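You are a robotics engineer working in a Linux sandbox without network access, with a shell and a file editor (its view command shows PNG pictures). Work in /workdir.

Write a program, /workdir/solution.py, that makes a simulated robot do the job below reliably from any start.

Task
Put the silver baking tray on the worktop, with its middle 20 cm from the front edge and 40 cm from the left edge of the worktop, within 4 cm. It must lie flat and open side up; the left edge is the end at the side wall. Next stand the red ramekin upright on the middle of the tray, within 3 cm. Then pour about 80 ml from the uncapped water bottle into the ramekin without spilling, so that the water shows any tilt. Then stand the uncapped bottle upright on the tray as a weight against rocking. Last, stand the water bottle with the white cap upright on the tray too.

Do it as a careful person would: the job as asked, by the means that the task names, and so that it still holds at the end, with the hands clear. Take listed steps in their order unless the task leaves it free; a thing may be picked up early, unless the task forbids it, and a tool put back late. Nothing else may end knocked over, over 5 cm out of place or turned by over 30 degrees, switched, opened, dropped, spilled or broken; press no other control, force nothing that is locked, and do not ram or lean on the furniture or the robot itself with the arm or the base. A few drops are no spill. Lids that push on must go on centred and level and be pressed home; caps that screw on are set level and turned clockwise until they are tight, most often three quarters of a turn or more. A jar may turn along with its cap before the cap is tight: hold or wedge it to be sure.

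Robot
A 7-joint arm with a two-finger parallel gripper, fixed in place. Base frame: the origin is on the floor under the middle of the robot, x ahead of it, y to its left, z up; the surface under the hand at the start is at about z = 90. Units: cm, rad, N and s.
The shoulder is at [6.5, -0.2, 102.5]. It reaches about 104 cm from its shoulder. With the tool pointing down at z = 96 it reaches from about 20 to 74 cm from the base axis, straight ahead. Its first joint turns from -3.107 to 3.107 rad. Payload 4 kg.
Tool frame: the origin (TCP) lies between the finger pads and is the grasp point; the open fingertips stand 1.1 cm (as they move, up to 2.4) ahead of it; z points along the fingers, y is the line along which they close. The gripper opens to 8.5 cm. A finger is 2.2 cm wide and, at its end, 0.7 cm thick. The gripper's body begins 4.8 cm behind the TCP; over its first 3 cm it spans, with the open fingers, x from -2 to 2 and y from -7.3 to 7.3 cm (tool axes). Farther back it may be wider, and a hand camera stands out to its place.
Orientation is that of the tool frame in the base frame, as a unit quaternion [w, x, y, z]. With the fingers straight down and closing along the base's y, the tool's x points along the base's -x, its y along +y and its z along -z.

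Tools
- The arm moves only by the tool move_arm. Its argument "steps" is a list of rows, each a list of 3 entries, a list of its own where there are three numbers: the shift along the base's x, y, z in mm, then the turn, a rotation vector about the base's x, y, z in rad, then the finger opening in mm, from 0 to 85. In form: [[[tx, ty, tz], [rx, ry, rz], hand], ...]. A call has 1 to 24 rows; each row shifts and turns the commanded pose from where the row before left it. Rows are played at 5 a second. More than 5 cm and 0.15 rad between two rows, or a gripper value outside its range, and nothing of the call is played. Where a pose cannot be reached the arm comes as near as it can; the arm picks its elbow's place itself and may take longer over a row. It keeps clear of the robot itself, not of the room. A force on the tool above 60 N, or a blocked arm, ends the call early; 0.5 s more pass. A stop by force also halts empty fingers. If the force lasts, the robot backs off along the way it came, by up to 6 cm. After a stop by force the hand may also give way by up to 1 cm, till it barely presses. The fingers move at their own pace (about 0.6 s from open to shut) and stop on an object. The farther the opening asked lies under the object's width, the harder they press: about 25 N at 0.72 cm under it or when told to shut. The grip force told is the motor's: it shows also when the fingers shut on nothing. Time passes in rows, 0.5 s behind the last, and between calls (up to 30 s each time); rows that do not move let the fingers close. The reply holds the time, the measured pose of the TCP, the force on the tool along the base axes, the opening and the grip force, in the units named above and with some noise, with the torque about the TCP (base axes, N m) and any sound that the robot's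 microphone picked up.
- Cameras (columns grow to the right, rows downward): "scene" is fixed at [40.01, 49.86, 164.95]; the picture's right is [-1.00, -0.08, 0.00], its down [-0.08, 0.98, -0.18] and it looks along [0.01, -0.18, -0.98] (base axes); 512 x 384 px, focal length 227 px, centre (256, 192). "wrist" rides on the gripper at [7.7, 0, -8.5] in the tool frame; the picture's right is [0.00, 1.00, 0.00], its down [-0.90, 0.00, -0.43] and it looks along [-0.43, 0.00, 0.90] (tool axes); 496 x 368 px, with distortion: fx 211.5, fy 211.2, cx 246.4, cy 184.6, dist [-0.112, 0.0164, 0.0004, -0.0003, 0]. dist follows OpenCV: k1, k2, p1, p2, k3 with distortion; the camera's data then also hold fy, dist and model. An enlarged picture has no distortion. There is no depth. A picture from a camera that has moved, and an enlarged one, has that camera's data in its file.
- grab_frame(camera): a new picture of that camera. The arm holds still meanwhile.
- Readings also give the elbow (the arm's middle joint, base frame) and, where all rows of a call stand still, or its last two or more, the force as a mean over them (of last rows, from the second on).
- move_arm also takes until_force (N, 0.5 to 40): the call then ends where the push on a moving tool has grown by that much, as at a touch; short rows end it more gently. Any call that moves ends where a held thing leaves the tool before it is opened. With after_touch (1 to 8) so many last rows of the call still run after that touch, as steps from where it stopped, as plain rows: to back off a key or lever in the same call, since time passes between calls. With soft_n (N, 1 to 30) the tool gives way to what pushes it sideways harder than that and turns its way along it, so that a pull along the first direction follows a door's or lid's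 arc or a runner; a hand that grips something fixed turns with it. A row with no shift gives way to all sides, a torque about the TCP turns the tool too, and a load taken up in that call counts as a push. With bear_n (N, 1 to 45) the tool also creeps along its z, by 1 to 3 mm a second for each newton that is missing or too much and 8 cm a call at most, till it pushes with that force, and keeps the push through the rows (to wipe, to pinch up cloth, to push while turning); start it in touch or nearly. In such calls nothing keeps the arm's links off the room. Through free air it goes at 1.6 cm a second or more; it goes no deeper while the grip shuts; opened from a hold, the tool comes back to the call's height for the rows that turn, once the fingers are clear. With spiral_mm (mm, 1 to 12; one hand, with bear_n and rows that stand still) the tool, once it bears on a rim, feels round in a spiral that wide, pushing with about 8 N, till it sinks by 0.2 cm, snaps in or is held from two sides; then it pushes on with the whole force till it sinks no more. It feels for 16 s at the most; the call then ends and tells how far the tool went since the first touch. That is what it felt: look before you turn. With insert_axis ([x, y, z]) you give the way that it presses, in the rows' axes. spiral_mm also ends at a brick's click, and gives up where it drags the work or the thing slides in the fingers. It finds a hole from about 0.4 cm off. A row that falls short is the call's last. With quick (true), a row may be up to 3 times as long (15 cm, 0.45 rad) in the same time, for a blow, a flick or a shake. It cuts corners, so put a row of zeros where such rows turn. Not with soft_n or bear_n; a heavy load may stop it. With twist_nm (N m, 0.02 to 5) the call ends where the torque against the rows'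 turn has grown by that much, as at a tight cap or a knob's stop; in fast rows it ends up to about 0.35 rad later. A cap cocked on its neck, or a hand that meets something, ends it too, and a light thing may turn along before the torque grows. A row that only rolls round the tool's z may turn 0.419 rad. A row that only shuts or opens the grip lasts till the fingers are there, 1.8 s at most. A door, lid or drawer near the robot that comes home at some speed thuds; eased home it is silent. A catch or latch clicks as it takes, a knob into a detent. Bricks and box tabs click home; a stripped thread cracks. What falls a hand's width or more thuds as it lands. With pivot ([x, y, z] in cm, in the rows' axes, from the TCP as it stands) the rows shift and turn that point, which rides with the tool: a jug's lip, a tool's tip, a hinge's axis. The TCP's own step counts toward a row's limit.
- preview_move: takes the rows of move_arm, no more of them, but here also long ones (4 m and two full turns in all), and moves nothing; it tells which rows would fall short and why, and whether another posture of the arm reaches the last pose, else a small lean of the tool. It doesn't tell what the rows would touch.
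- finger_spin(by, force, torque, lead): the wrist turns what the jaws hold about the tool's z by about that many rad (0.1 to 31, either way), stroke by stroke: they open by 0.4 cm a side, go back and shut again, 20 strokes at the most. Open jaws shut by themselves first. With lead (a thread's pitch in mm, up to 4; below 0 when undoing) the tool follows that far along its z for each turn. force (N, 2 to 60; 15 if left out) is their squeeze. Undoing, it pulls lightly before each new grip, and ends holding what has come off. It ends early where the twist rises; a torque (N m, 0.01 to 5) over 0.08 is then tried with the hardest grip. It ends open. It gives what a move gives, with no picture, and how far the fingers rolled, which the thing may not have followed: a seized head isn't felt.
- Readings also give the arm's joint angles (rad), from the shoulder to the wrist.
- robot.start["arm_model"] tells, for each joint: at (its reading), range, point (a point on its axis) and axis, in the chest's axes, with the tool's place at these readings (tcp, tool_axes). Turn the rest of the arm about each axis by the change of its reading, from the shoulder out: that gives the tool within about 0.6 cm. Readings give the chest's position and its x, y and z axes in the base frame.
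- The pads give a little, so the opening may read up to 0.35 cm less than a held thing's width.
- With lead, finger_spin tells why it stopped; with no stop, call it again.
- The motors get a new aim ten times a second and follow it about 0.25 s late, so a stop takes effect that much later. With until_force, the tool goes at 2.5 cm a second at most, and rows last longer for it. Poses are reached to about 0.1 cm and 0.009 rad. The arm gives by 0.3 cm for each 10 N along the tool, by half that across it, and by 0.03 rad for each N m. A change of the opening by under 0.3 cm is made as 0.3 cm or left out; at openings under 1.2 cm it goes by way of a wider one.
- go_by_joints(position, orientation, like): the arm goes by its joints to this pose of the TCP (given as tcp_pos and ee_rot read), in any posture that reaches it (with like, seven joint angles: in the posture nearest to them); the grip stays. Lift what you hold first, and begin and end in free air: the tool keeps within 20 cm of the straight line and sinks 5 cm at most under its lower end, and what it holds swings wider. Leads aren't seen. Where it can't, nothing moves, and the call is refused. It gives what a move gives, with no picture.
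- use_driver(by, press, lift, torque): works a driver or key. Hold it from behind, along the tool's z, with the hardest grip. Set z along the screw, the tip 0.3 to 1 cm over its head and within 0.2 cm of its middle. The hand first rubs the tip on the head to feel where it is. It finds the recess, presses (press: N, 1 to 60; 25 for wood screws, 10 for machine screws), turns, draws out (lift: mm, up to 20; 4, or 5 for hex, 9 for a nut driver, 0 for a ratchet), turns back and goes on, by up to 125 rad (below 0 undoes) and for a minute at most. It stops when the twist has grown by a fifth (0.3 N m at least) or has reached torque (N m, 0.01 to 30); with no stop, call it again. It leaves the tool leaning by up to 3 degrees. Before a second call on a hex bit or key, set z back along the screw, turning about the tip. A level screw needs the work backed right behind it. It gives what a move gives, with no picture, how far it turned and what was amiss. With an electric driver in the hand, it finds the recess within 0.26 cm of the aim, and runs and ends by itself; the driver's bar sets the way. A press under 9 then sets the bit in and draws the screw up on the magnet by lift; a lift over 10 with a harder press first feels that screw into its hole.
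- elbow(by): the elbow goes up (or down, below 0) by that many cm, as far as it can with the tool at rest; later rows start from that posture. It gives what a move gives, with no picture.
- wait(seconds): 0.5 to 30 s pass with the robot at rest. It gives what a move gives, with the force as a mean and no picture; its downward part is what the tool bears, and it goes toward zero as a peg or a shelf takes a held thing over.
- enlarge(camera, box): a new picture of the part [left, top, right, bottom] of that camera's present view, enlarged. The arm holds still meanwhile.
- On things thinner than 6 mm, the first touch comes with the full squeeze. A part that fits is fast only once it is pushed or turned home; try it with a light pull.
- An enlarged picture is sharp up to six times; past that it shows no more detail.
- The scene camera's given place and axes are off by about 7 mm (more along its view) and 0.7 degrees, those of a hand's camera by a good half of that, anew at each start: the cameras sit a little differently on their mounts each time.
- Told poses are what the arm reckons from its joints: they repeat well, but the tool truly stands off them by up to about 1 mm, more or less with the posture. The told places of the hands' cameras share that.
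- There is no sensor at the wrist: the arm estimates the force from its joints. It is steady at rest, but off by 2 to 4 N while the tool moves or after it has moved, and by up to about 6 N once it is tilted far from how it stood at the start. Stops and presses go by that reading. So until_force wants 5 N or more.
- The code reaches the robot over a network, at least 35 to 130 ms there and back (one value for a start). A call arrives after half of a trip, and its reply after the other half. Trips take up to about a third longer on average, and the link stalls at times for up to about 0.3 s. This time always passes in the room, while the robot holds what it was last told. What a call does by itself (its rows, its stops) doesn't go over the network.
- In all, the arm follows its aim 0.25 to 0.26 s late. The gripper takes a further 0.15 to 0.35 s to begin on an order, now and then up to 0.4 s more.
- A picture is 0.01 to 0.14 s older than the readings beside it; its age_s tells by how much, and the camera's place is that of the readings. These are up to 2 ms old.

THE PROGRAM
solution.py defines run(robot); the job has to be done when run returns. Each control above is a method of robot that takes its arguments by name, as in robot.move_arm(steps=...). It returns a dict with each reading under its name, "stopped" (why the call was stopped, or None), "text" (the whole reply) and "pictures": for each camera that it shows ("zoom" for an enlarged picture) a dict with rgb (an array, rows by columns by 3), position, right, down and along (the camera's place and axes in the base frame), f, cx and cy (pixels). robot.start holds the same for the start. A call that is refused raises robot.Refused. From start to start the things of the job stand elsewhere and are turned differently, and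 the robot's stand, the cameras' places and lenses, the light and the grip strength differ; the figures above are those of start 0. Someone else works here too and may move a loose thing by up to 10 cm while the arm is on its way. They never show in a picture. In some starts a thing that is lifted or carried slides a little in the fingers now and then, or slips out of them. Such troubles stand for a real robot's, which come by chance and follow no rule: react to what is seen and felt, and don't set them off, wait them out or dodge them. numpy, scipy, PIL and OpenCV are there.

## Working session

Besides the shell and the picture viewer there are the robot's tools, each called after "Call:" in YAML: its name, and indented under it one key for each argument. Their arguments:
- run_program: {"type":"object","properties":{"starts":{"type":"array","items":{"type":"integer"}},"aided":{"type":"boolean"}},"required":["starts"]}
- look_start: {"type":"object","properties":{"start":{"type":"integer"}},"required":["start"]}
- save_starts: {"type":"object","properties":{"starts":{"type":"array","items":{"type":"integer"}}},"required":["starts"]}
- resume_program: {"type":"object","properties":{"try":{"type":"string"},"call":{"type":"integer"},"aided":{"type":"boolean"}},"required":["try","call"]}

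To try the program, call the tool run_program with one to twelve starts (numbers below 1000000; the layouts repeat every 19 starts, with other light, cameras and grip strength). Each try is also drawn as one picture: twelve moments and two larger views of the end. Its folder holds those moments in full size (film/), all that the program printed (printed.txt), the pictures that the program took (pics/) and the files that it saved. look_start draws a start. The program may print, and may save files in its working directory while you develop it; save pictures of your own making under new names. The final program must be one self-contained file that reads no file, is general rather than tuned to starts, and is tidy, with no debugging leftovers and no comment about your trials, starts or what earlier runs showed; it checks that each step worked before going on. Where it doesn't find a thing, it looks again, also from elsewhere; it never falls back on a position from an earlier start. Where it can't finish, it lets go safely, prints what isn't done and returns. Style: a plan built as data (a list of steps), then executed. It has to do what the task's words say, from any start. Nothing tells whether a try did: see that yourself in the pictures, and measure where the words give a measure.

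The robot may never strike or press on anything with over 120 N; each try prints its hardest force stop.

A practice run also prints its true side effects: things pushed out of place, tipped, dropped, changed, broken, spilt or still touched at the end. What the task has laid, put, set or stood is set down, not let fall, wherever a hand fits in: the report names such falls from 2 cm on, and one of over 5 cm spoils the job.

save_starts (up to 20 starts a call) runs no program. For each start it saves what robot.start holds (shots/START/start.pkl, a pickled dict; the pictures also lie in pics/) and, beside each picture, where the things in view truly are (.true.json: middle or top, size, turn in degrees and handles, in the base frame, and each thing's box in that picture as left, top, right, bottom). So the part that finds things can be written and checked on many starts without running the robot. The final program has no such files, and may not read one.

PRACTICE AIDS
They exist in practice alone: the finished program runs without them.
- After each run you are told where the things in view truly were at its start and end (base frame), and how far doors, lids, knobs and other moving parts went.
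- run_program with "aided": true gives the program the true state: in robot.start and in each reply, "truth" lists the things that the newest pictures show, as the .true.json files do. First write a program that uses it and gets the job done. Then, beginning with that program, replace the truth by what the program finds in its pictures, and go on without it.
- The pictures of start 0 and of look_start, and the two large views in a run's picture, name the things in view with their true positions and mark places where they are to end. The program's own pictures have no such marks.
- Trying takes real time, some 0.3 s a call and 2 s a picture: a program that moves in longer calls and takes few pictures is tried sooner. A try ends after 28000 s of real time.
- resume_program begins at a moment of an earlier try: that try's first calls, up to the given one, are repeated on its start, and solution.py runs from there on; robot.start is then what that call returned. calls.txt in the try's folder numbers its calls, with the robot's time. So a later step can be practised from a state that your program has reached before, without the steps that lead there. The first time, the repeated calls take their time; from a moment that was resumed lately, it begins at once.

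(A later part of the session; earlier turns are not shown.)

View /workdir/dev/w.png

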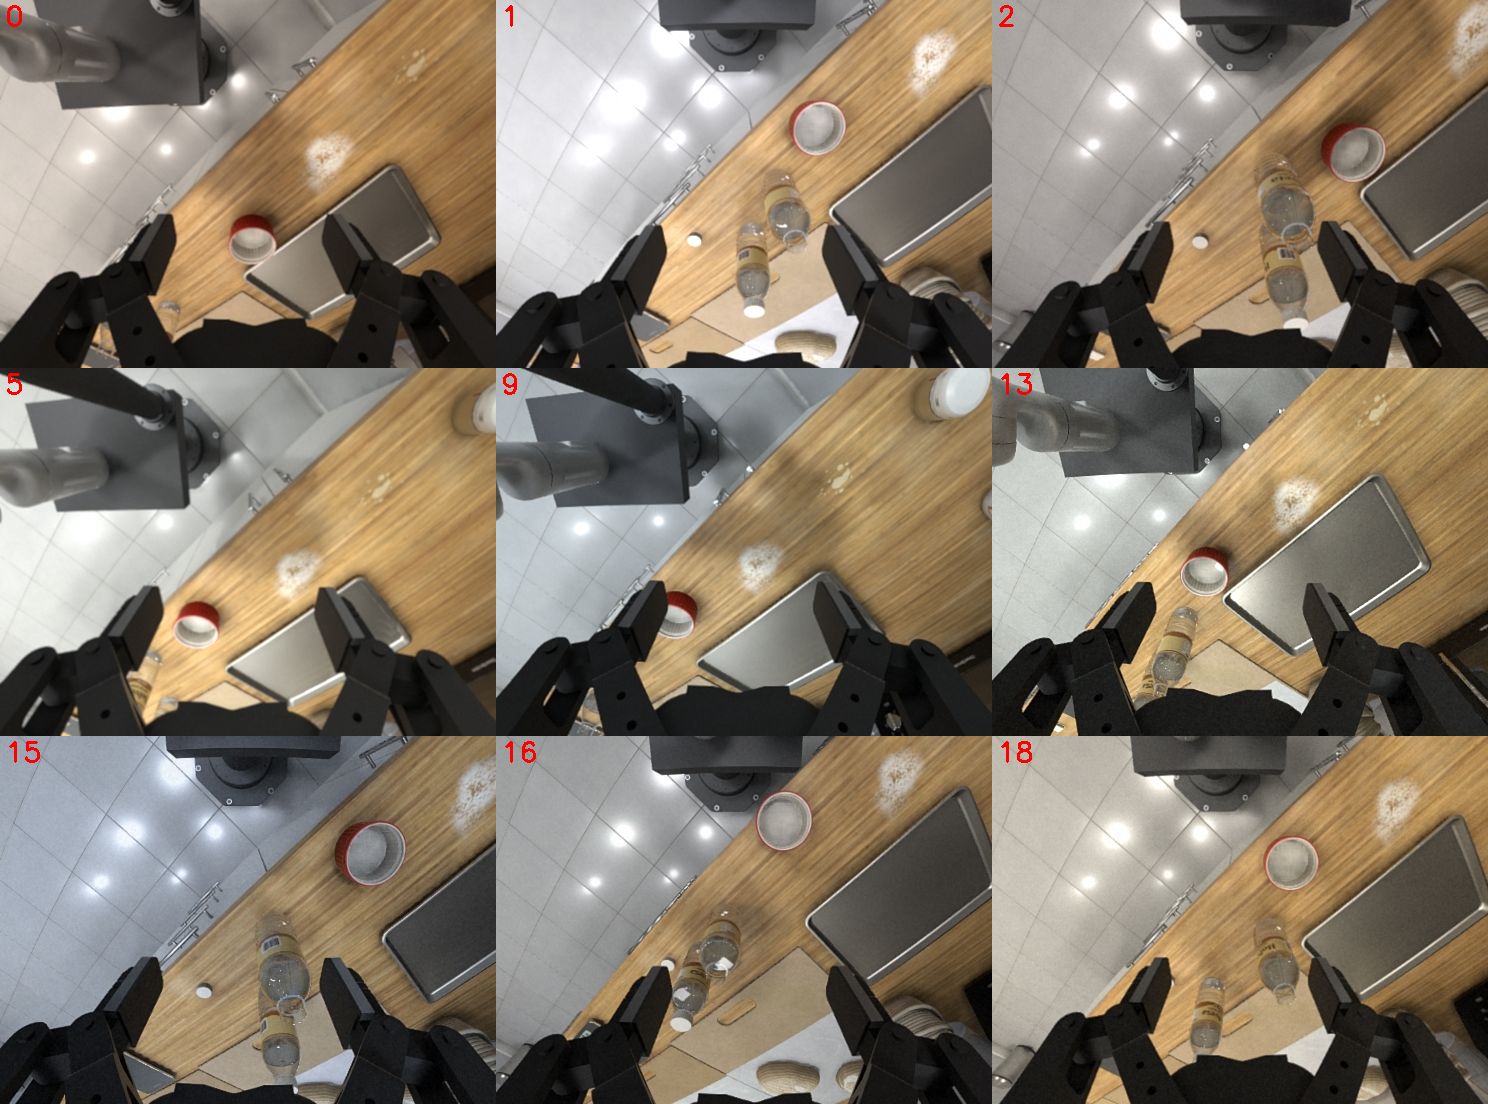

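```bash
cd /workdir; cat > solution.py <<'E'
import numpy as np, os, time, pickle
from scipy.spatial.transform import Rotation as Rot
def run(robot):
    s=robot.start
    print(os.getcwd(), os.listdir('.'), os.path.exists('/workdir/dev'))
    print(s.keys())
    for t in s['truth']: print(t) 
    print([m for m in dir(robot) if not m.startswith('_')])
    t0=time.time()
    r=robot.move_arm(steps=[[[0,0,30],[0,0,0],85]]*3)
    print(time.time()-t0, r['text'], r.keys(), r['pictures'].keys())
    r=robot.grab_frame(camera='wrist'); print(time.time()-t0, r['text'], r.keys())
    r=robot.enlarge(camera='scene',box=[260,220,380,310]); print(time.time()-t0, r['text'], {k:(v if k!='rgb' else v.shape) for k,v in r['pictures']['zoom'].items()})
    r=robot.enlarge(camera='scene',box=[270,230,320,295]); print(time.time()-t0, r['text'], {k:(v if k!='rgb' else v.shape) for k,v in r['pictures']['zoom'].items()})
    r=robot.enlarge(camera='wrist',box=[0,0,496,368]); print(time.time()-t0, r['text'], {k:(v if k!='rgb' else v.shape) for k,v in r['pictures']['zoom'].items()})
    r=robot.enlarge(camera='wrist',box=[100,170,260,290]); print(time.time()-t0, r['text'], {k:(v if k!='rgb' else v.shape) for k,v in r['pictures']['zoom'].items()})
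    r=robot.preview_move(steps=[[[200,-200,0],[0,0,0],85],[[0,0,0],[0,-1.4,0],85]]); print(time.time()-t0, r)
    r=robot.wait(seconds=1); print(r['text'])
    r=robot.wait(seconds=1); print(r['text'])
    r=robot.wait(seconds=5); print(r['text'])
E
```

```text
(no output)
```

Call:
run_program:
  starts: [9]
  aided: true

```text
start 9: the program ran to its end; ended at 12 s after 10 calls; force stops 0; side effects: none; picture: runs/003_start9/film.png
truly, at the start (base frame, cm): baking tray middle [46.7, 46.7, 90.9], turned -45.0 degrees; worktop end top [28.3, 53.7, 90.0], turned -45.0 degrees; ramekin middle [34.3, 22.1, 92.3], turned -103.0 degrees; baking sheet top [46.7, 46.7, 90.4], turned -45.0 degrees; water bottle middle [48.9, 7.1, 99.6], turned -180.0 degrees; water bottle middle [67.6, 3.3, 99.6], turned 178.0 degrees; dial middle [-4.2, 63.6, 94.8], turned to 0.0 degrees (shut 0.0, open 355.0); kitchen timer middle [-4.2, 63.6, 91.7], turned -30.0 degrees
truly, at the end (base frame, cm): baking tray middle [46.7, 46.7, 90.9], turned -45.0 degrees; worktop end top [28.3, 53.7, 90.0], turned -45.0 degrees; ramekin middle [34.3, 22.1, 92.3], turned -103.0 degrees; baking sheet top [46.7, 46.7, 90.4], turned -45.0 degrees; water bottle middle [48.9, 7.1, 99.6], turned -180.0 degrees; water bottle middle [67.6, 3.3, 99.6], turned 178.0 degrees; dial middle [-4.2, 63.6, 94.8], turned to 0.0 degrees (shut 0.0, open 355.0)
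truly, parts that move: dial turns from 0 (shut) to 355 (open) degrees: 0 at the start, 0 to 0 on the way, 0 at the end
3 2.82 times; it has an f, cx and cy of its own {'position': array([  4.39,  35.62, 133.15]), 'right': array([ 3.e-04,  1.e+00, -3.e-04]), 'down': array([ 9.025e-01, -1.000e-04,  4.306e-01]), 'along': array([ 4.306e-01, -3.000e-04, -9.025e-01]), 'f': 597.2, 'cx': 453.6, 'cy': 43.7, 'age_s': 0.035, 'rgb': (369, 496, 3)}
4.0341949462890625 {'stopped': None, 'text': 'every row is in reach', 'every row is in reach': '', 'truth': [{'name': 'baking tray', 'centre': [46.7, 46.7, 90.9], 'size': [39.0, 27.0, 1.8], 'yaw': -45.0, 'tilt': 0, 'foot_top_z': [90.0, 91.8]}, {'name': 'worktop end', 'top': [28.3, 53.7, 90.0], 'size': [72.0, 48.0], 'yaw': -45.0}, {'name': 'ramekin', 'centre': [34.3, 22.1, 92.3], 'size': [9.0, 8.8, 4.6], 'yaw': -103.0, 'tilt': 0, 'foot_top_z': [90.0, 94.6]}, {'name': 'baking sheet', 'top': [46.7, 46.7, 90.4], 'size': [35.5, 23.5], 'yaw': -45.0}, {'name': 'water bottle', 'centre': [48.9, 7.1, 99.6], 'size': [6.3, 6.1, 19.3], 'yaw': -180.0, 'tilt': 0, 'foot_top_z': [90.0, 109.3]}, {'name': 'water bottle', 'centre': [67.6, 3.3, 99.6], 'size': [6.3, 6.1, 19.3], 'yaw': 178.0, 'tilt': 0, 'foot_top_z': [90.0, 109.3]}, {'name': 'dial', 'centre': [-4.2, 63.6, 94.8], 'moves': 'turns', 'axis': [0.0, 0.0, -1.0], 'pivot': [-4.2, 63.6, 93.9], 'now': 0.0, 'shut_open': [0.0, 355.0]}], 'pictures': {}}
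t: 4.3
tcp_pos: [12.12, 35.59, 124.7]
ee_rot: [0.0, 0.0, 1.0, 0.0]
contact_force: [0.5, 0.6, 1.1]
mean force: [0.51, 0.47, 1.05]
wrist_torque: [-0.06, 0.0, -0.1]
finger_gap: 8.51
grasp_force: 0.0
joint angles: [1.243, 0.175, -0.208, 1.021, 0.038, 1.951, 1.707]
elbow: [8.79, 6.61, 143.91]
chest position: [0.03, -0.01, 102.47]
chest axes: [[1.0, 0.0, 0.0], [0.0, 1.0, 0.0], [0.0, 0.0, 1.0]]
t: 5.9
tcp_pos: [12.12, 35.59, 124.69]
ee_rot: [0.0, 0.0, 1.0, 0.0]
contact_force: [0.5, 0.5, 1.0]
mean force: [0.51, 0.48, 1.04]
wrist_torque: [-0.06, 0.02, -0.09]
finger_gap: 8.51
grasp_force: 0.1
joint angles: [1.243, 0.175, -0.209, 1.021, 0.038, 1.951, 1.707]
elbow: [8.79, 6.61, 143.91]
chest position: [0.03, -0.01, 102.47]
chest axes: [[1.0, 0.0, 0.0], [0.0, 1.0, 0.0], [0.0, 0.0, 1.0]]
t: 11.5
tcp_pos: [12.12, 35.59, 124.69]
ee_rot: [0.0, 0.0, 1.0, 0.0]
contact_force: [0.5, 0.4, 1.0]
mean force: [0.49, 0.48, 1.01]
wrist_torque: [-0.04, 0.02, -0.09]
finger_gap: 8.51
grasp_force: 0.1
joint angles: [1.243, 0.175, -0.208, 1.021, 0.038, 1.951, 1.707]
elbow: [8.79, 6.61, 143.91]
chest position: [0.03, -0.01, 102.47]
chest axes: [[1.0, 0.0, 0.0], [0.0, 1.0, 0.0], [0.0, 0.0, 1.0]]
```

```bash
cd /workdir; ls -R runs/003_start9; head -c 3500 runs/003_start9/printed.txt | cut -c1-600; cat runs/003_start9/calls.txt
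```

```text
runs/003_start9:
calls.txt
film
film.png
pics
printed.txt
solution.py

runs/003_start9/film:
00_0s.png
01_0s.png
02_6s.png
03_6s.png
04_6s.png
05_6s.png
06_11s.png
07_11s.png
08_11s.png
09_11s.png
10_12s.png
11_12s.png

runs/003_start9/pics:
000_scene.json
000_scene.png
000_wrist.json
000_wrist.png
002_wrist.json
002_wrist.png
003_zoom.json
003_zoom.png
004_zoom.json
004_zoom.png
005_zoom.json
005_zoom.png
006_zoom.json
006_zoom.png
/workdir/runs/003_start9 ['.link', 'solution.py', 'printed.txt', 'pics'] True
dict_keys(['stopped', 'text', 't', 'tcp_pos', 'ee_rot', 'contact_force', 'wrist_torque', 'finger_gap', 'grasp_force', 'joint angles', 'elbow', 'chest position', 'chest axes', 'truth', 'pictures', 'arm_model'])
{'name': 'baking tray', 'centre': [46.7, 46.7, 90.9], 'size': [39.0, 27.0, 1.8], 'yaw': -45.0, 'tilt': 0, 'foot_top_z': [90.0, 91.8]}
{'name': 'worktop end', 'top': [28.3, 53.7, 90.0], 'size': [72.0, 48.0], 'yaw': -45.0}
{'name': 'ramekin', 'centre': [34.3, 22.1, 92.3], 'size': [9.0, 8.8, 4.6], 'yaw': -103.0, 'tilt': 0, 'foot_top_z': [90.0, 94.6]}
{'name': 'baking sheet', 'top': [46.7, 46.7, 90.4], 'size': [35.5, 23.5], 'yaw': -45.0}
{'name': 'water bottle', 'centre': [48.9, 7.1, 99.6], 'size': [6.3, 6.1, 19.3], 'yaw': -180.0, 'tilt': 0, 'foot_top_z': [90.0, 109.3]}
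{'name': 'water bottle', 'centre': [67.6, 3.3, 99.6], 'size': [6.3, 6.1, 19.3], 'yaw': 178.0, 'tilt': 0, 'foot_top_z': [90.0, 109.3]}
{'name': 'dial', 'centre': [-4.2, 63.6, 94.8], 'moves': 'turns', 'axis': [0.0, 0.0, -1.0], 'pivot': [-4.2, 63.6, 93.9], 'now': 0.0, 'shut_open': [0.0, 355.0]}
{'name': 'kitchen timer', 'centre': [-4.2, 63.6, 91.7], 'size': [6.2, 6.2, 3.4], 'yaw': -30.0, 'tilt': 0, 'foot_top_z': [90.0, 93.4]}
['Refused', 'start']
1.1062564849853516 t: 1.9
tcp_pos: [12.14, 35.58, 124.62]
ee_rot: [0.0, 0.0, 1.0, 0.001]
contact_force: [0.7, -0.7, 0.3]
wrist_torque: [0.04, 0.11, -0.13]
finger_gap: 8.51
grasp_force: 0.1
joint angles: [1.241, 0.171, -0.209, 1.025, 0.037, 1.946, 1.707]
elbow: [8.8, 6.5, 144.0]
joints allow a turn about the tool's z of: [0.175, -1.396]
chest position: [0.03, -0.01, 102.47]
chest axes: [[1.0, 0.0, 0.0], [0.0, 1.0, 0.0], [0.0, 0.0, 1.0]] dict_keys(['stopped', 'text', 't', 'tcp_pos', 'ee_rot', 'contact_force', 'wrist_torque', 'finger_gap', 'grasp_force', 'joint angles', 'elbow', "joints allow a turn about the tool's z of", 'chest position', 'chest axes', 'truth', 'pictures']) dict_keys([])
1.8340461254119873 taken dict_keys(['stopped', 'text', 'taken', 'truth', 'pictures'])
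2.4724924564361572 4.27 times; it has an f, cx and cy of its own {'position': array([ 22.15, -64.23, 149.49]), 'right': array([ 0.9803, -0.1975,  0.    ]), 'down': array([-0.0612, -0.3037, -0.9508]), 'along': array([ 0.1877,  0.9321, -0.3098]), 'f': 1122.9, 'cx': -17.1, 'cy': -119.5, 'age_s': 0.049, 'rgb': (384, 512, 3)}
2.9692912101745605 5.91 times; it has an f, cx and cy of its own {'position': array([ 22.15, -64.23, 149.49]), 'right': array([ 0.9803, -0.1975,  0.    ]), 'down': array([-0.0612, -0.3037, -0.9508]), 'along': array([ 0.1877,  0.9321, -0.3098]), 'f': 1554.8, 'cx': 25.6, 'cy': -224.5, 'age_s': 0.072, 'rgb': (384, 512, 3)}
3.439032793045044 0.81 times; it has an f, cx and cy of its own {'position': array([  4.39,  35.62, 133.15]), 'right': array([ 2.e-04,  1.e+00, -2.e-04]), 'down': array([ 9.026e-01, -1.000e-04,  4.306e-01]), 'along': array([ 4.306e-01, -2.000e-04, -9.026e-01]), 'f': 170.9, 'cx': 245.8, 'cy': 185.4, 'age_s': 0.025, 'rgb': (369, 496, 3)}
3.8696131706237793 2.82 times; it has an f, cx and cy of its own {'position': array([  4.39,  35.62, 133.15]), 'right': array([ 3.e-04,  1.e+00, -3.e-04]), 'down': array([ 9.025e-01, -1.000e-04,  4.306e-01]), 'along': array([ 4.306e-01, -3.000e-04, -9.025e-01]), 'f': 597.2, 'cx': 453.6, 'cy': 43.7, 'age_s': 0.035, 'rgb': (369, 496, 3)}
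4.0341949462890625 {'stopped': None, 'text': 'every row is in reach', 'every row is in r
1 1.9 s move_arm
2 1.9 s grab_frame
3 2.0 s enlarge
4 2.1 s enlarge
5 2.2 s enlarge
6 2.3 s enlarge
7 2.5 s preview_move
8 4.3 s wait
9 5.9 s wait
10 11.5 s wait
```

View /workdir/runs/003_start9/film.png

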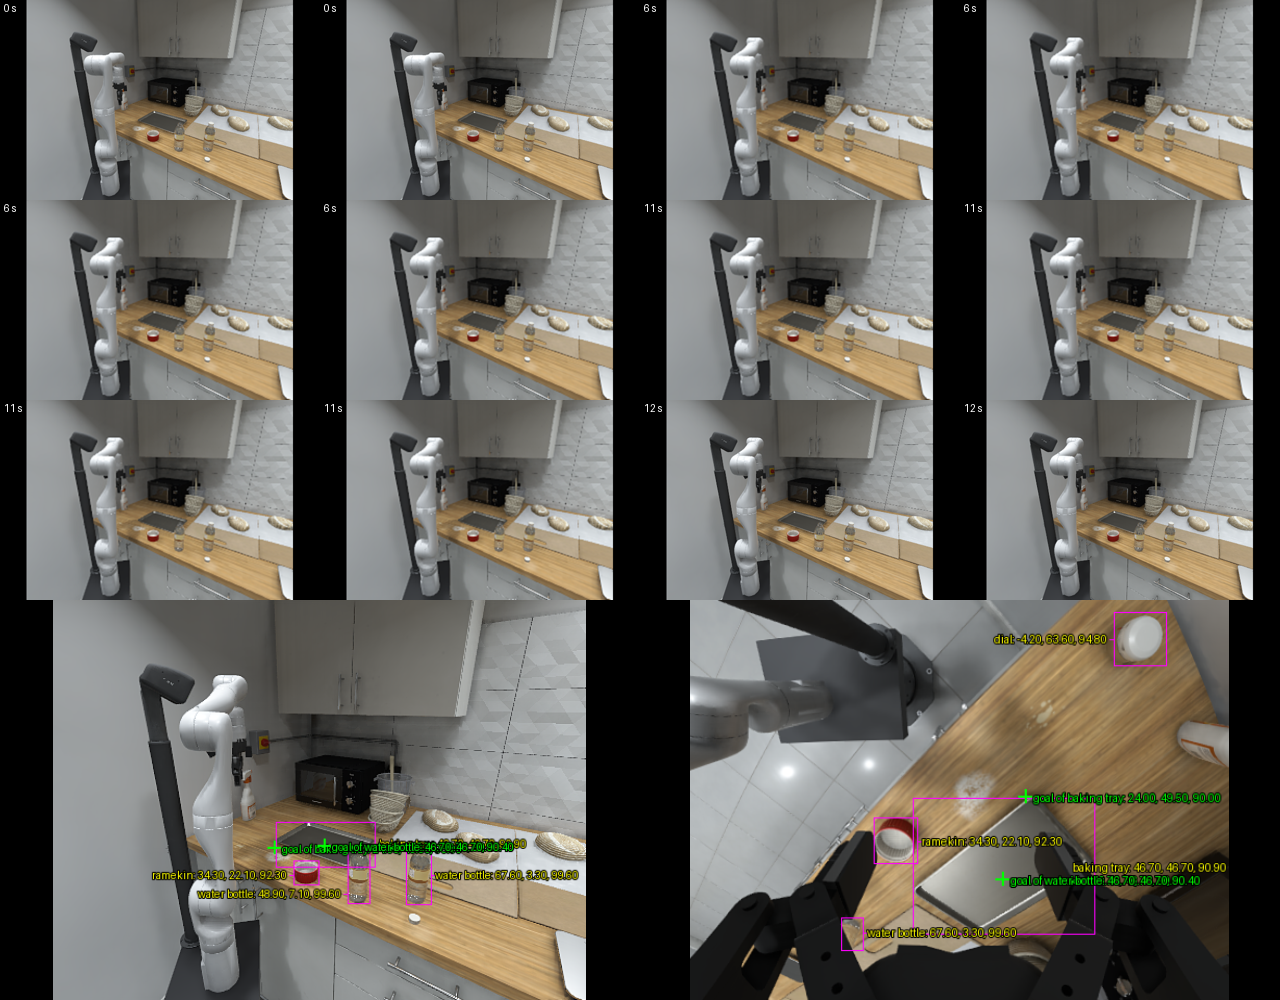

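```bash
cd /workdir; cat > dev/tile.py <<'E'
import sys, cv2, numpy as np, os
out=sys.argv[1]; cols=int(sys.argv[2]); fs=sys.argv[3:]
ims=[cv2.imread(f) for f in fs]
sc=float(os.environ.get('SC',1))
H=int(384*sc); W=int(512*sc)
t=[]
for f,im in zip(fs,ims):
    k=min(W/im.shape[1],H/im.shape[0])
    if k<1 or sc>1: im=cv2.resize(im,None,fx=k,fy=k,interpolation=cv2.INTER_AREA if k<1 else cv2.INTER_CUBIC)
    c=np.zeros((H,W,3),np.uint8); c[:im.shape[0],:im.shape[1]]=im[:H,:W]
    cv2.putText(c,os.path.basename(f)[:-4],(3,14),0,0.45,(0,0,255),1); t.append(c)
while len(t)%cols: t.append(np.zeros((H,W,3),np.uint8))
cv2.imwrite(out,np.vstack([np.hstack(t[i:i+cols]) for i in range(0,len(t),cols)]))
E
python3 dev/tile.py dev/t.png 2 runs/003_start9/pics/00[3-6]*.png
```

```text
(no output)
```

View /workdir/dev/t.png

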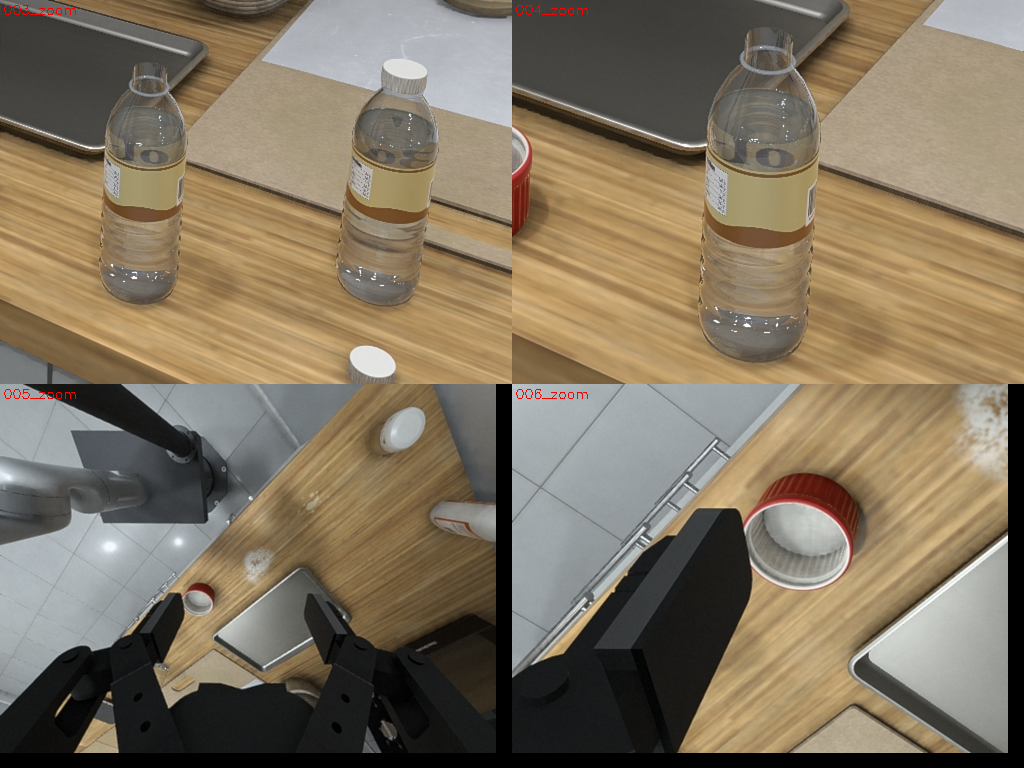

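```bash
cd /workdir
cat > dev/lib.py <<'E'
import numpy as np
from scipy.spatial.transform import Rotation as Rot
def q2R(q): return Rot.from_quat([q[1],q[2],q[3],q[0]]).as_matrix()
def R2q(R):
    x,y,z,w=Rot.from_matrix(R).as_quat(); return [float(w),float(x),float(y),float(z)]
def rv(v): return Rot.from_rotvec(np.asarray(v,float)).as_matrix()
def logR(R): return Rot.from_matrix(R).as_rotvec()
def tool(az,pitch,flip=False):
    """tool z at azimuth az, pitch below horizontal (deg); camera above/outward (flip: below/inward)"""
    a,p=np.radians(az),np.radians(pitch)
    z=np.array([np.cos(a)*np.cos(p),np.sin(a)*np.cos(p),-np.sin(p)])
    x=np.array([np.cos(a)*np.sin(p),np.sin(a)*np.sin(p),np.cos(p)])
    if flip:x=-x
    return np.c_[x,np.cross(z,x),z]
class Kin:
    def __init__(s,start):
        m=start['arm_model']; s.at=np.array(m['at']); s.rng=np.array(m['range'])
        C=np.array(start['chest axes']).T; c=np.array(start['chest position'])
        s.pt=np.array(m['point'])@C.T+c; s.ax=np.array(m['axis'])@C.T; s.ax/=np.linalg.norm(s.ax,axis=1)[:,None]
        s.tcp=C@np.array(m['tcp'])+c; s.R=C@np.array(m['tool_axes']).T
    def fk(s,q):
        R=np.eye(3); t=np.zeros(3); P=[];A=[]
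        Rs=Rot.from_rotvec(s.ax*(q-s.at)[:,None]).as_matrix()
        for i in range(7):
            P.append(R@s.pt[i]+t); A.append(R@s.ax[i])
            t=t+R@(s.pt[i]-Rs[i]@s.pt[i]); R=R@Rs[i]
        return R@s.tcp+t,R@s.R,np.array(P),np.array(A)
    def ik(s,p,R,q0,it=60,bias=None):
        q=np.array(q0,float)
        for k in range(it):
            pp,RR,P,A=s.fk(q)
            e=np.r_[p-pp,20*logR(R@RR.T)]
            if np.linalg.norm(e)<0.02: break
            J=np.vstack([np.cross(A,pp-P).T,20*A.T])
            dq=J.T@np.linalg.solve(J@J.T+1.0*np.eye(6),e)
            dq*=min(1,0.3/np.abs(dq).max())
            q=np.clip(q+dq,s.rng[:,0],s.rng[:,1])
        return q,np.linalg.norm(e)
class Arm:
    def __init__(s,robot):
        s.robot=robot; s.kin=Kin(robot.start) if 'arm_model' in robot.start else None; s.take(robot.start); s.gap=85 if s.r['finger_gap']>8.4 else 0
    def take(s,r):
        s.r=r; s.p=np.array(r['tcp_pos']); s.R=q2R(r['ee_rot']); s.q=np.array(r['joint angles']); return r
    def rows(s,rows,**kw):
        for i in range(0,len(rows),24):
            r=s.take(s.robot.move_arm(steps=rows[i:i+24],**kw))
            if r['stopped']: print('  stopped:',r['stopped']); break
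        return r
    def to(s,p,R=None,gap=None,v=20,w=0.6,**kw):
        if gap is not None: s.gap=gap
        R=s.R if R is None else R
        d=np.array(p,float)-s.p; w_=logR(R@s.R.T)
        n=int(max(1,np.ceil(np.linalg.norm(d)/(v/5)),np.ceil(np.linalg.norm(w_)/(w/5))))
        r=s.rows([[(d*10/n).tolist(),(w_/n).tolist(),s.gap]]*n,**kw)
        return r
    def by(s,d,**kw): return s.to(s.p+np.array(d,float),**kw)
    def grip(s,gap):
        s.gap=gap; return s.rows([[[0,0,0],[0,0,0],gap]]*3)
    def joints(s,p,R,like=None):
        kw={} if like is None else dict(like=[float(x) for x in like])
        return s.take(s.robot.go_by_joints(position=[float(x) for x in p],orientation=R2q(R),**kw))
    def wait(s,t): return s.take(s.robot.wait(seconds=t))
    def show(s,tag=''):
        r=s.r; print(tag,'t',r['t'],'p',r['tcp_pos'],'F',r.get('mean force',r['contact_force']),'T',r['wrist_torque'],'gap',r['finger_gap'],r['grasp_force'],'q',np.round(s.q,2).tolist(),r['stopped'] or '')
def things(r,name): return [t for t in r['truth'] if t['name']==name]
E
cat > solution.py <<'E'
import sys; sys.path.insert(0,'/workdir/dev')
from lib import *
def run(robot):
    a=Arm(robot)
    a.to([28,30,116]); a.show()
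    for k in range(4):
        a.by([0,0,-3]); a.wait(2); a.show('down')
        a.by([0,0,3]); a.wait(2); a.show('up')
    for k in range(3):
        a.by([5,0,0]); a.wait(2); a.show('x+')
        a.by([-5,0,0]); a.wait(2); a.show('x-')
    for k in range(4):
        a.by([0,0,0.3]); a.wait(2); a.show('up small')
    for k in range(3):
        a.grip(85); a.wait(2); a.show('still')
    for k in range(3):
        a.to(a.p,rv([0,-0.03,0])@a.R); a.wait(2); a.show('tilt')
    a.wait(20); a.show('w'); a.wait(20); a.show('w')
    # does a call start from the commanded or from the measured pose
    for k in range(5):
        a.rows([[[0,0,10],[0,0,0],85]]); a.show('row')
E
```

```text
(no output)
```

Call:
run_program:
  starts: [0]
  aided: true

```text
start 0: the program ran to its end; ended at 131 s after 56 calls; force stops 0; side effects: none; picture: runs/004_start0/film.png
truly, at the start (base frame, cm): baking tray middle [46.6, 53.8, 90.9], turned -45.0 degrees; worktop end top [28.3, 60.8, 90.0], turned -45.0 degrees; ramekin middle [39.4, 33.2, 92.3], turned -135.0 degrees; baking sheet top [46.6, 53.8, 90.4], turned -45.0 degrees; water bottle middle [49.5, 9.5, 99.6], turned 172.0 degrees; water bottle middle [64.8, 12.0, 99.6], turned 117.0 degrees
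truly, at the end (base frame, cm): baking tray middle [46.6, 53.8, 90.9], turned -45.0 degrees; worktop end top [28.3, 60.8, 90.0], turned -45.0 degrees; ramekin middle [39.4, 33.2, 92.3], turned -135.0 degrees; baking sheet top [46.6, 53.8, 90.4], turned -45.0 degrees; water bottle middle [49.5, 9.5, 99.6], turned 172.0 degrees; water bottle middle [64.8, 12.0, 99.6], turned 117.0 degrees; bottle cap middle [64.8, 12.0, 108.9], turned 117.0 degrees
7, 29.95, 116.04] F [0.41, -0.06, 0.18] T [0.02, 0.16, -0.11] gap 8.51 0.1 q [0.97, 0.14, 0.04, 1.34, -0.01, 1.66, 2.22] 
up small t 53.6 p [28.05, 29.93, 116.28] F [0.82, 0.34, -0.41] T [-0.1, 0.22, -0.09] gap 8.51 0.1 q [0.97, 0.14, 0.04, 1.33, -0.01, 1.67, 2.22] 
up small t 57.0 p [28.07, 29.93, 116.6] F [0.14, -0.13, -0.87] T [0.03, 0.11, -0.12] gap 8.51 0.0 q [0.96, 0.14, 0.04, 1.32, -0.01, 1.68, 2.22] 
up small t 60.4 p [28.05, 29.93, 116.87] F [-0.23, -0.02, -1.12] T [0.03, 0.07, -0.06] gap 8.51 0.0 q [0.96, 0.14, 0.04, 1.31, -0.01, 1.69, 2.22] 
up small t 63.8 p [28.06, 29.95, 117.17] F [-0.62, -0.13, -1.28] T [0.02, 0.01, -0.05] gap 8.51 0.1 q [0.96, 0.14, 0.04, 1.3, -0.01, 1.7, 2.22] 
still t 67.6 p [28.06, 29.95, 117.17] F [-0.62, -0.14, -1.3] T [0.03, -0.01, -0.06] gap 8.51 0.1 q [0.96, 0.14, 0.04, 1.3, -0.01, 1.7, 2.22] 
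still t 71.4 p [28.06, 29.95, 117.17] F [-0.63, -0.13, -1.34] T [0.02, 0.01, -0.05] gap 8.51 0.1 q [0.96, 0.14, 0.04, 1.3, -0.01, 1.7, 2.22] 
still t 75.2 p [28.06, 29.95, 117.17] F [-0.63, -0.11, -1.32] T [0.01, 0.03, -0.05] gap 8.51 0.0 q [0.96, 0.14, 0.04, 1.3, -0.01, 1.7, 2.22] 
tilt t 78.6 p [28.04, 29.93, 117.25] F [-0.6, 1.13, 0.3] T [-0.2, -0.05, -0.01] gap 8.51 0.1 q [0.98, 0.13, 0.04, 1.31, 0.02, 1.68, 2.2] 
tilt t 82.2 p [28.03, 30.01, 117.23] F [-0.36, 0.82, 0.05] T [-0.15, -0.03, -0.12] gap 8.51 0.0 q [0.99, 0.12, 0.03, 1.33, 0.04, 1.66, 2.18] 
tilt t 85.6 p [28.02, 29.97, 117.2] F [0.4, 0.82, -0.84] T [-0.09, 0.11, -0.07] gap 8.51 0.2 q [1.01, 0.11, 0.02, 1.35, 0.07, 1.64, 2.15] 
w t 106.2 p [28.01, 29.97, 117.2] F [0.39, 0.77, -0.84] T [-0.09, 0.14, -0.07] gap 8.51 0.2 q [1.01, 0.11, 0.02, 1.35, 0.07, 1.64, 2.15] 
w t 126.9 p [28.02, 29.97, 117.2] F [0.36, 0.71, -0.8] T [-0.07, 0.13, -0.06] gap 8.51 0.1 q [1.01, 0.11, 0.02, 1.35, 0.07, 1.64, 2.15] 
row t 127.7 p [28.01, 29.97, 118.17] F [0.6, 1.0, 0.7] T [-0.17, 0.1, 0.14] gap 8.51 0.0 q [1.01, 0.11, 0.01, 1.31, 0.07, 1.67, 2.16] 
row t 128.5 p [28.02, 29.96, 119.2] F [-0.8, 0.9, 0.5] T [-0.1, -0.07, 0.0] gap 8.51 0.0 q [1.01, 0.11, 0.01, 1.27, 0.07, 1.71, 2.16] 
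row t 129.3 p [28.02, 30.01, 120.2] F [0.1, -0.6, -1.3] T [0.0, 0.1, -0.04] gap 8.51 0.1 q [1.0, 0.12, 0.01, 1.23, 0.07, 1.74, 2.16] 
row t 130.1 p [28.03, 29.98, 121.2] F [0.1, -1.0, -0.6] T [0.13, 0.2, -0.02] gap 8.51 0.0 q [1.0, 0.13, 0.01, 1.19, 0.08, 1.78, 2.16] 
row t 130.9 p [28.01, 29.97, 122.19] F [-0.5, -1.4, -0.1] T [0.17, 0.08, 0.03] gap 8.51 0.1 q [1.0, 0.13, 0.01, 1.16, 0.08, 1.81, 2.17]
```

```bash
cd /workdir; head -16 runs/004_start0/printed.txt
```

```text
 t 1.2 p [28.07, 29.96, 116.02] F [-0.4, -0.1, 0.2] T [-0.03, -0.08, 0.08] gap 8.51 0.0 q [1.0, 0.14, 0.08, 1.34, -0.01, 1.66, 2.22] 
down t 4.6 p [28.07, 29.99, 113.03] F [-0.77, -0.53, 0.49] T [0.08, 0.02, 0.1] gap 8.51 0.1 q [0.99, 0.14, 0.07, 1.44, -0.01, 1.57, 2.22] 
up t 8.0 p [28.07, 29.99, 115.97] F [-0.51, -0.68, 0.25] T [0.06, 0.06, -0.01] gap 8.51 0.0 q [0.99, 0.14, 0.07, 1.34, -0.01, 1.66, 2.22] 
down t 11.4 p [28.05, 30.0, 113.01] F [0.18, -0.96, -1.01] T [0.11, 0.12, 0.06] gap 8.51 0.1 q [0.98, 0.14, 0.06, 1.44, -0.01, 1.57, 2.22] 
up t 14.8 p [28.0, 30.0, 116.02] F [-0.88, -1.54, 0.75] T [0.17, 0.06, -0.03] gap 8.51 0.1 q [0.98, 0.14, 0.05, 1.34, -0.01, 1.66, 2.22] 
down t 18.2 p [28.03, 29.93, 113.02] F [0.19, -0.73, 1.51] T [0.11, 0.08, -0.04] gap 8.51 0.1 q [0.97, 0.14, 0.04, 1.44, -0.01, 1.57, 2.22] 
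up t 21.6 p [28.03, 29.94, 116.0] F [-0.47, -1.22, -0.33] T [0.06, 0.12, -0.06] gap 8.51 0.1 q [0.97, 0.14, 0.04, 1.34, -0.01, 1.66, 2.22] 
down t 25.0 p [28.06, 29.97, 113.03] F [-0.56, -0.39, 0.54] T [0.14, 0.04, 0.07] gap 8.51 0.2 q [0.96, 0.14, 0.03, 1.44, -0.0, 1.57, 2.21] 
up t 28.4 p [28.04, 29.96, 116.02] F [0.88, -0.48, -0.95] T [0.06, 0.27, -0.08] gap 8.51 0.2 q [0.96, 0.14, 0.03, 1.34, -0.0, 1.66, 2.21] 
x+ t 32.2 p [33.07, 30.01, 115.98] F [-0.19, -0.37, -0.05] T [-0.16, 0.17, -0.03] gap 8.51 0.1 q [0.93, 0.22, 0.13, 1.25, -0.03, 1.68, 2.34] 
x- t 35.8 p [28.06, 29.96, 116.02] F [1.22, -0.08, -0.37] T [0.11, 0.29, 0.0] gap 8.51 0.1 q [1.0, 0.14, 0.08, 1.34, -0.01, 1.66, 2.22] 
x+ t 39.4 p [33.02, 29.92, 116.0] F [-0.01, -2.47, 0.24] T [0.26, 0.07, 0.08] gap 8.51 0.0 q [0.92, 0.22, 0.11, 1.25, -0.02, 1.68, 2.33] 
x- t 43.0 p [28.02, 29.95, 116.01] F [0.55, -1.09, 0.71] T [0.24, 0.16, 0.08] gap 8.51 0.1 q [0.98, 0.14, 0.06, 1.34, -0.01, 1.66, 2.22] 
x+ t 46.6 p [33.03, 30.01, 116.0] F [-1.4, 0.14, 1.12] T [-0.04, -0.03, 0.09] gap 8.51 0.0 q [0.9, 0.22, 0.09, 1.25, -0.02, 1.68, 2.33] 
x- t 50.2 p [28.07, 29.95, 116.04] F [0.41, -0.06, 0.18] T [0.02, 0.16, -0.11] gap 8.51 0.1 q [0.97, 0.14, 0.04, 1.34, -0.01, 1.66, 2.22] 
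up small t 53.6 p [28.05, 29.93, 116.28] F [0.82, 0.34, -0.41] T [-0.1, 0.22, -0.09] gap 8.51 0.1 q [0.97, 0.14, 0.04, 1.33, -0.01, 1.67, 2.22] 
```

```bash
cd /workdir
cat > solution.py <<'E'
import sys; sys.path.insert(0,'/workdir/dev')
from lib import *
def run(robot):
    a=Arm(robot)
    tr=things(robot.start,'baking tray')[0]
    c=np.array(tr['centre']); v=np.array([.7071,.7071,0]); u=np.array([.7071,-.7071,0])
    def T(tag):
        r=robot.grab_frame(camera='scene'); a.show(tag); print('    ',[(t['name'],t['centre'],t['yaw'],t['tilt']) for t in r['truth'] if t['name'] in('baking tray','ramekin')])
    g=c-v*12.7; g[2]=100
    R=tool(135,90,True)
    a.to(g+[0,0,10],R,gap=40); a.to(g); T('above')
    robot.grab_frame(camera='wrist')
    g[2]=93.0
    a.to(g,v=5); T('down'); robot.enlarge(camera='wrist',box=[150,130,350,290])
    a.grip(0); T('grip'); robot.enlarge(camera='wrist',box=[150,130,350,290])
    a.by([0,0,1],v=3); T('lift1')
    a.by([0,0,2],v=3); T('lift3');robot.enlarge(camera='wrist',box=[150,130,350,290])
    a.by([0,0,-2],v=3); T('lift1')
    a.by(-u*18,v=8); T('left')
    a.by(-v*14,v=8); T('fwd')
    a.by([0,0,-1],v=3); T('down')
    a.grip(40); T('open'); a.by([0,0,10]); T('up')
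    rk=things(robot.start,'ramekin')[0]; c=np.array(rk['centre'])
    g=c-v*4.2; g[2]=102
    a.to(g,R); T('above'); robot.grab_frame(camera='wrist')
    g[2]=94.2
    a.to(g,v=5); T('down');robot.enlarge(camera='wrist',box=[100,100,400,320])
    a.grip(0); T('grip'); robot.enlarge(camera='wrist',box=[100,100,400,320])
    a.by([0,0,3.5],v=5); T('lift'); robot.enlarge(camera='wrist',box=[100,100,400,320])
    goal=np.array([24,56.6,0])-v*4.2; goal[2]=a.p[2]
    a.to(goal,v=10); T('over')
    a.by([0,0,-3.1],v=3); T('set')
    a.grip(40); T('open'); a.by([0,0,10]); T('up'); robot.grab_frame(camera='wrist')
E
```

```text
(no output)
```

Call:
run_program:
  starts: [0]
  aided: true

```text
start 0: the program ran to its end; ended at 38 s after 48 calls; force stops 0; side effects: none; picture: runs/005_start0/film.png
truly, at the start (base frame, cm): baking tray middle [46.6, 53.8, 90.9], turned -45.0 degrees; worktop end top [28.3, 60.8, 90.0], turned -45.0 degrees; ramekin middle [39.4, 33.2, 92.3], turned -135.0 degrees; baking sheet top [46.6, 53.8, 90.4], turned -45.0 degrees; water bottle middle [49.5, 9.5, 99.6], turned 172.0 degrees; water bottle middle [64.8, 12.0, 99.6], turned 117.0 degrees
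truly, at the end (base frame, cm): baking tray middle [28.1, 48.7, 90.9], turned -86.0 degrees; worktop end top [28.3, 60.8, 90.0], turned -45.0 degrees; baking sheet top [28.1, 48.7, 90.4], turned -86.0 degrees; water bottle middle [49.5, 9.5, 99.6], turned 172.0 degrees; water bottle middle [64.8, 12.0, 99.6], turned 117.0 degrees; dial middle [-4.3, 70.7, 94.8], turned to 0.0 degrees (shut 0.0, open 355.0); kitchen timer middle [-4.3, 70.7, 91.7], turned -30.0 degrees
truly, parts that move: dial turns from 0 (shut) to 355 (open) degrees: 0 at the start, 0 to 0 on the way, 0 at the end
8, 92.3], -74.0, 0)]
fwd t 20.0 p [15.14, 47.57, 94.04] F [2.0, 0.7, -2.6] T [0.15, 0.19, 0.23] gap 0.96 24.7 q [0.72, 1.18, -1.73, 1.51, 1.18, 1.74, 2.49] 
     [('baking tray', [28.1, 48.7, 91.1], -86.0, 1), ('ramekin', [29.2, 30.0, 6.1], -15.0, 65)]
down t 21.1 p [15.11, 47.59, 93.59] F [1.4, -2.1, 10.0] T [0.07, 0.0, 0.2] gap 0.96 25.1 q [0.72, 1.18, -1.72, 1.52, 1.19, 1.73, 2.49] 
     [('baking tray', [28.1, 48.7, 90.9], -86.0, 0), ('ramekin', [27.3, 20.5, 2.3], 13.0, 0)]
open t 23.3 p [15.1, 47.59, 93.59] F [0.33, -0.08, 0.72] T [0.03, 0.07, 0.09] gap 4.0 0.1 q [0.72, 1.18, -1.72, 1.52, 1.18, 1.73, 2.49] 
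     [('baking tray', [28.1, 48.7, 90.9], -86.0, 0), ('ramekin', [27.3, 20.5, 2.3], 13.0, 0)]
up t 24.7 p [15.07, 47.56, 102.99] F [-0.8, 0.6, -1.0] T [-0.02, 0.04, 0.02] gap 4.0 0.0 q [0.74, 1.01, -1.73, 1.33, 1.05, 1.83, 2.6] 
     [('baking tray', [28.1, 48.7, 90.9], -86.0, 0), ('ramekin', [27.3, 20.5, 2.3], 13.0, 0)]
above t 26.6 p [27.38, 37.52, 102.33] F [0.3, -0.5, 0.3] T [0.07, 0.22, 0.06] gap 4.0 0.0 q [0.41, 1.2, -2.08, 1.53, 1.18, 2.05, 3.06] 
     [('baking tray', [28.1, 48.7, 90.9], -86.0, 0), ('ramekin', [27.3, 20.5, 2.3], 13.0, 0)]
down t 28.0 p [28.35, 36.46, 101.23] F [0.4, 0.0, 1.0] T [-0.07, 0.15, 0.09] gap 4.0 0.1 q [0.37, 1.22, -2.08, 1.57, 1.18, 2.04, 3.07] 
     [('baking tray', [28.1, 48.7, 90.9], -86.0, 0)]
grip t 29.8 p [28.45, 36.49, 101.24] F [-0.24, -0.28, 0.51] T [-0.07, 0.04, 0.04] gap 0.0 19.0 q [0.37, 1.22, -2.08, 1.57, 1.18, 2.04, 3.07] 
     [('baking tray', [28.1, 48.7, 90.9], -86.0, 0)]
lift t 31.0 p [28.26, 36.46, 102.07] F [0.9, 1.1, 1.5] T [-0.13, 0.19, -0.02] gap 0.0 19.3 q [0.38, 1.2, -2.08, 1.56, 1.17, 2.05, 3.06] 
     [('baking tray', [28.1, 48.7, 90.9], -86.0, 0)]
over t 33.0 p [24.54, 44.95, 101.93] F [0.4, -1.4, 0.1] T [0.19, 0.13, -0.03] gap 0.0 19.1 q [0.61, 1.21, -2.01, 1.36, 1.29, 2.05, 3.06] 
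     [('baking tray', [28.1, 48.7, 90.9], -86.0, 0)]
set t 35.0 p [24.5, 44.94, 98.84] F [0.8, -0.3, 0.8] T [0.01, 0.18, 0.12] gap 0.0 19.0 q [0.58, 1.22, -1.93, 1.43, 1.26, 1.95, 3.05] 
     [('baking tray', [28.1, 48.7, 90.9], -86.0, 0)]
open t 36.7 p [24.5, 44.95, 98.84] F [0.8, -0.28, 0.75] T [0.01, 0.19, 0.12] gap 4.0 0.0 q [0.58, 1.22, -1.93, 1.43, 1.26, 1.95, 3.05] 
     [('baking tray', [28.1, 48.7, 90.9], -86.0, 0)]
up t 37.8 p [24.36, 44.8, 103.18] F [0.2, -0.3, -0.1] T [0.0, 0.12, 0.04] gap 4.0 0.0 q [0.61, 1.19, -2.01, 1.34, 1.27, 2.05, 3.06] 
     [('baking tray', [28.1, 48.7, 90.9], -86.0, 0)]
```

```bash
cd /workdir; head -14 runs/005_start0/printed.txt; ls runs/005_start0/pics/*.png | xargs -n1 basename | tr '\n' ' '; python3 dev/tile.py dev/t.png 3 $(ls runs/005_start0/pics/*zoom.png | head -3)  $(ls runs/005_start0/pics/*scene.png | sed -n '6p;8p;9p')
```

```text
above t 5.7 p [37.45, 44.81, 99.97] F [-1.8, -0.4, 0.8] T [0.12, -0.16, 0.01] gap 3.97 0.1 q [0.49, 1.26, -1.97, 1.14, 1.43, 2.05, 3.06] 
     [('baking tray', [46.6, 53.8, 90.9], -45.0, 0), ('ramekin', [39.4, 33.2, 92.3], -135.0, 0)]
down t 8.1 p [37.69, 44.82, 93.01] F [-1.1, 0.5, -0.1] T [0.02, 0.01, 0.14] gap 3.97 0.2 q [0.41, 1.27, -1.75, 1.27, 1.33, 1.82, 3.04] 
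     [('baking tray', [46.7, 53.8, 90.9], -45.0, 0), ('ramekin', [39.4, 33.2, 92.3], -135.0, 0)]
grip t 10.1 p [37.6, 44.89, 93.23] F [-0.96, 2.03, 1.2] T [-0.19, 0.03, 0.68] gap 2.18 24.9 q [0.42, 1.27, -1.75, 1.28, 1.33, 1.82, 3.06] 
     [('baking tray', [48.7, 51.7, 90.9], -59.0, 0), ('ramekin', [39.1, 33.0, 92.3], -134.0, 0)]
lift1 t 11.3 p [37.65, 44.9, 93.81] F [-1.2, 3.8, -3.5] T [-0.05, 0.01, 0.69] gap 2.18 24.6 q [0.42, 1.26, -1.75, 1.26, 1.32, 1.83, 3.07] 
     [('baking tray', [48.7, 51.7, 91.2], -59.0, 1), ('ramekin', [39.1, 33.0, 92.3], -134.0, 0)]
lift3 t 12.8 p [37.64, 44.86, 95.88] F [0.3, -0.3, -3.5] T [0.5, 0.41, 0.69] gap 2.08 24.3 q [0.43, 1.24, -1.79, 1.23, 1.33, 1.88, 3.08] 
     [('baking tray', [48.7, 51.5, 92.2], -59.0, 6), ('ramekin', [39.0, 33.0, 92.3], -134.0, 0)]
lift1 t 14.4 p [37.5, 44.96, 93.91] F [-2.3, 3.3, -0.2] T [0.11, 0.09, 0.9] gap 2.08 24.9 q [0.42, 1.24, -1.74, 1.26, 1.31, 1.81, 3.08] 
     [('baking tray', [48.6, 51.6, 91.2], -60.0, 1), ('ramekin', [39.0, 32.9, 92.3], -134.0, 0)]
left t 17.5 p [24.91, 57.56, 93.98] F [-0.4, -1.5, -2.3] T [0.13, 0.14, -0.12] gap 0.96 24.8 q [0.83, 1.23, -1.64, 0.98, 1.32, 1.81, 2.93] 
     [('baking tray', [37.9, 58.6, 91.1], -86.0, 1), ('ramekin', [27.3, 32.8, 92.3], -74.0, 0)]
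000_scene.png 000_wrist.png 004_scene.png 005_wrist.png 007_scene.png 008_zoom.png 010_scene.png 011_zoom.png 013_scene.png 015_scene.png 016_zoom.png 018_scene.png 020_scene.png 022_scene.png 024_scene.png 026_scene.png 028_scene.png 030_scene.png 031_wrist.png 033_scene.png 034_zoom.png 036_scene.png 037_zoom.png 039_scene.png 040_zoom.png 042_scene.png 044_scene.png 046_scene.png 048_scene.png 049_wrist.png 
```

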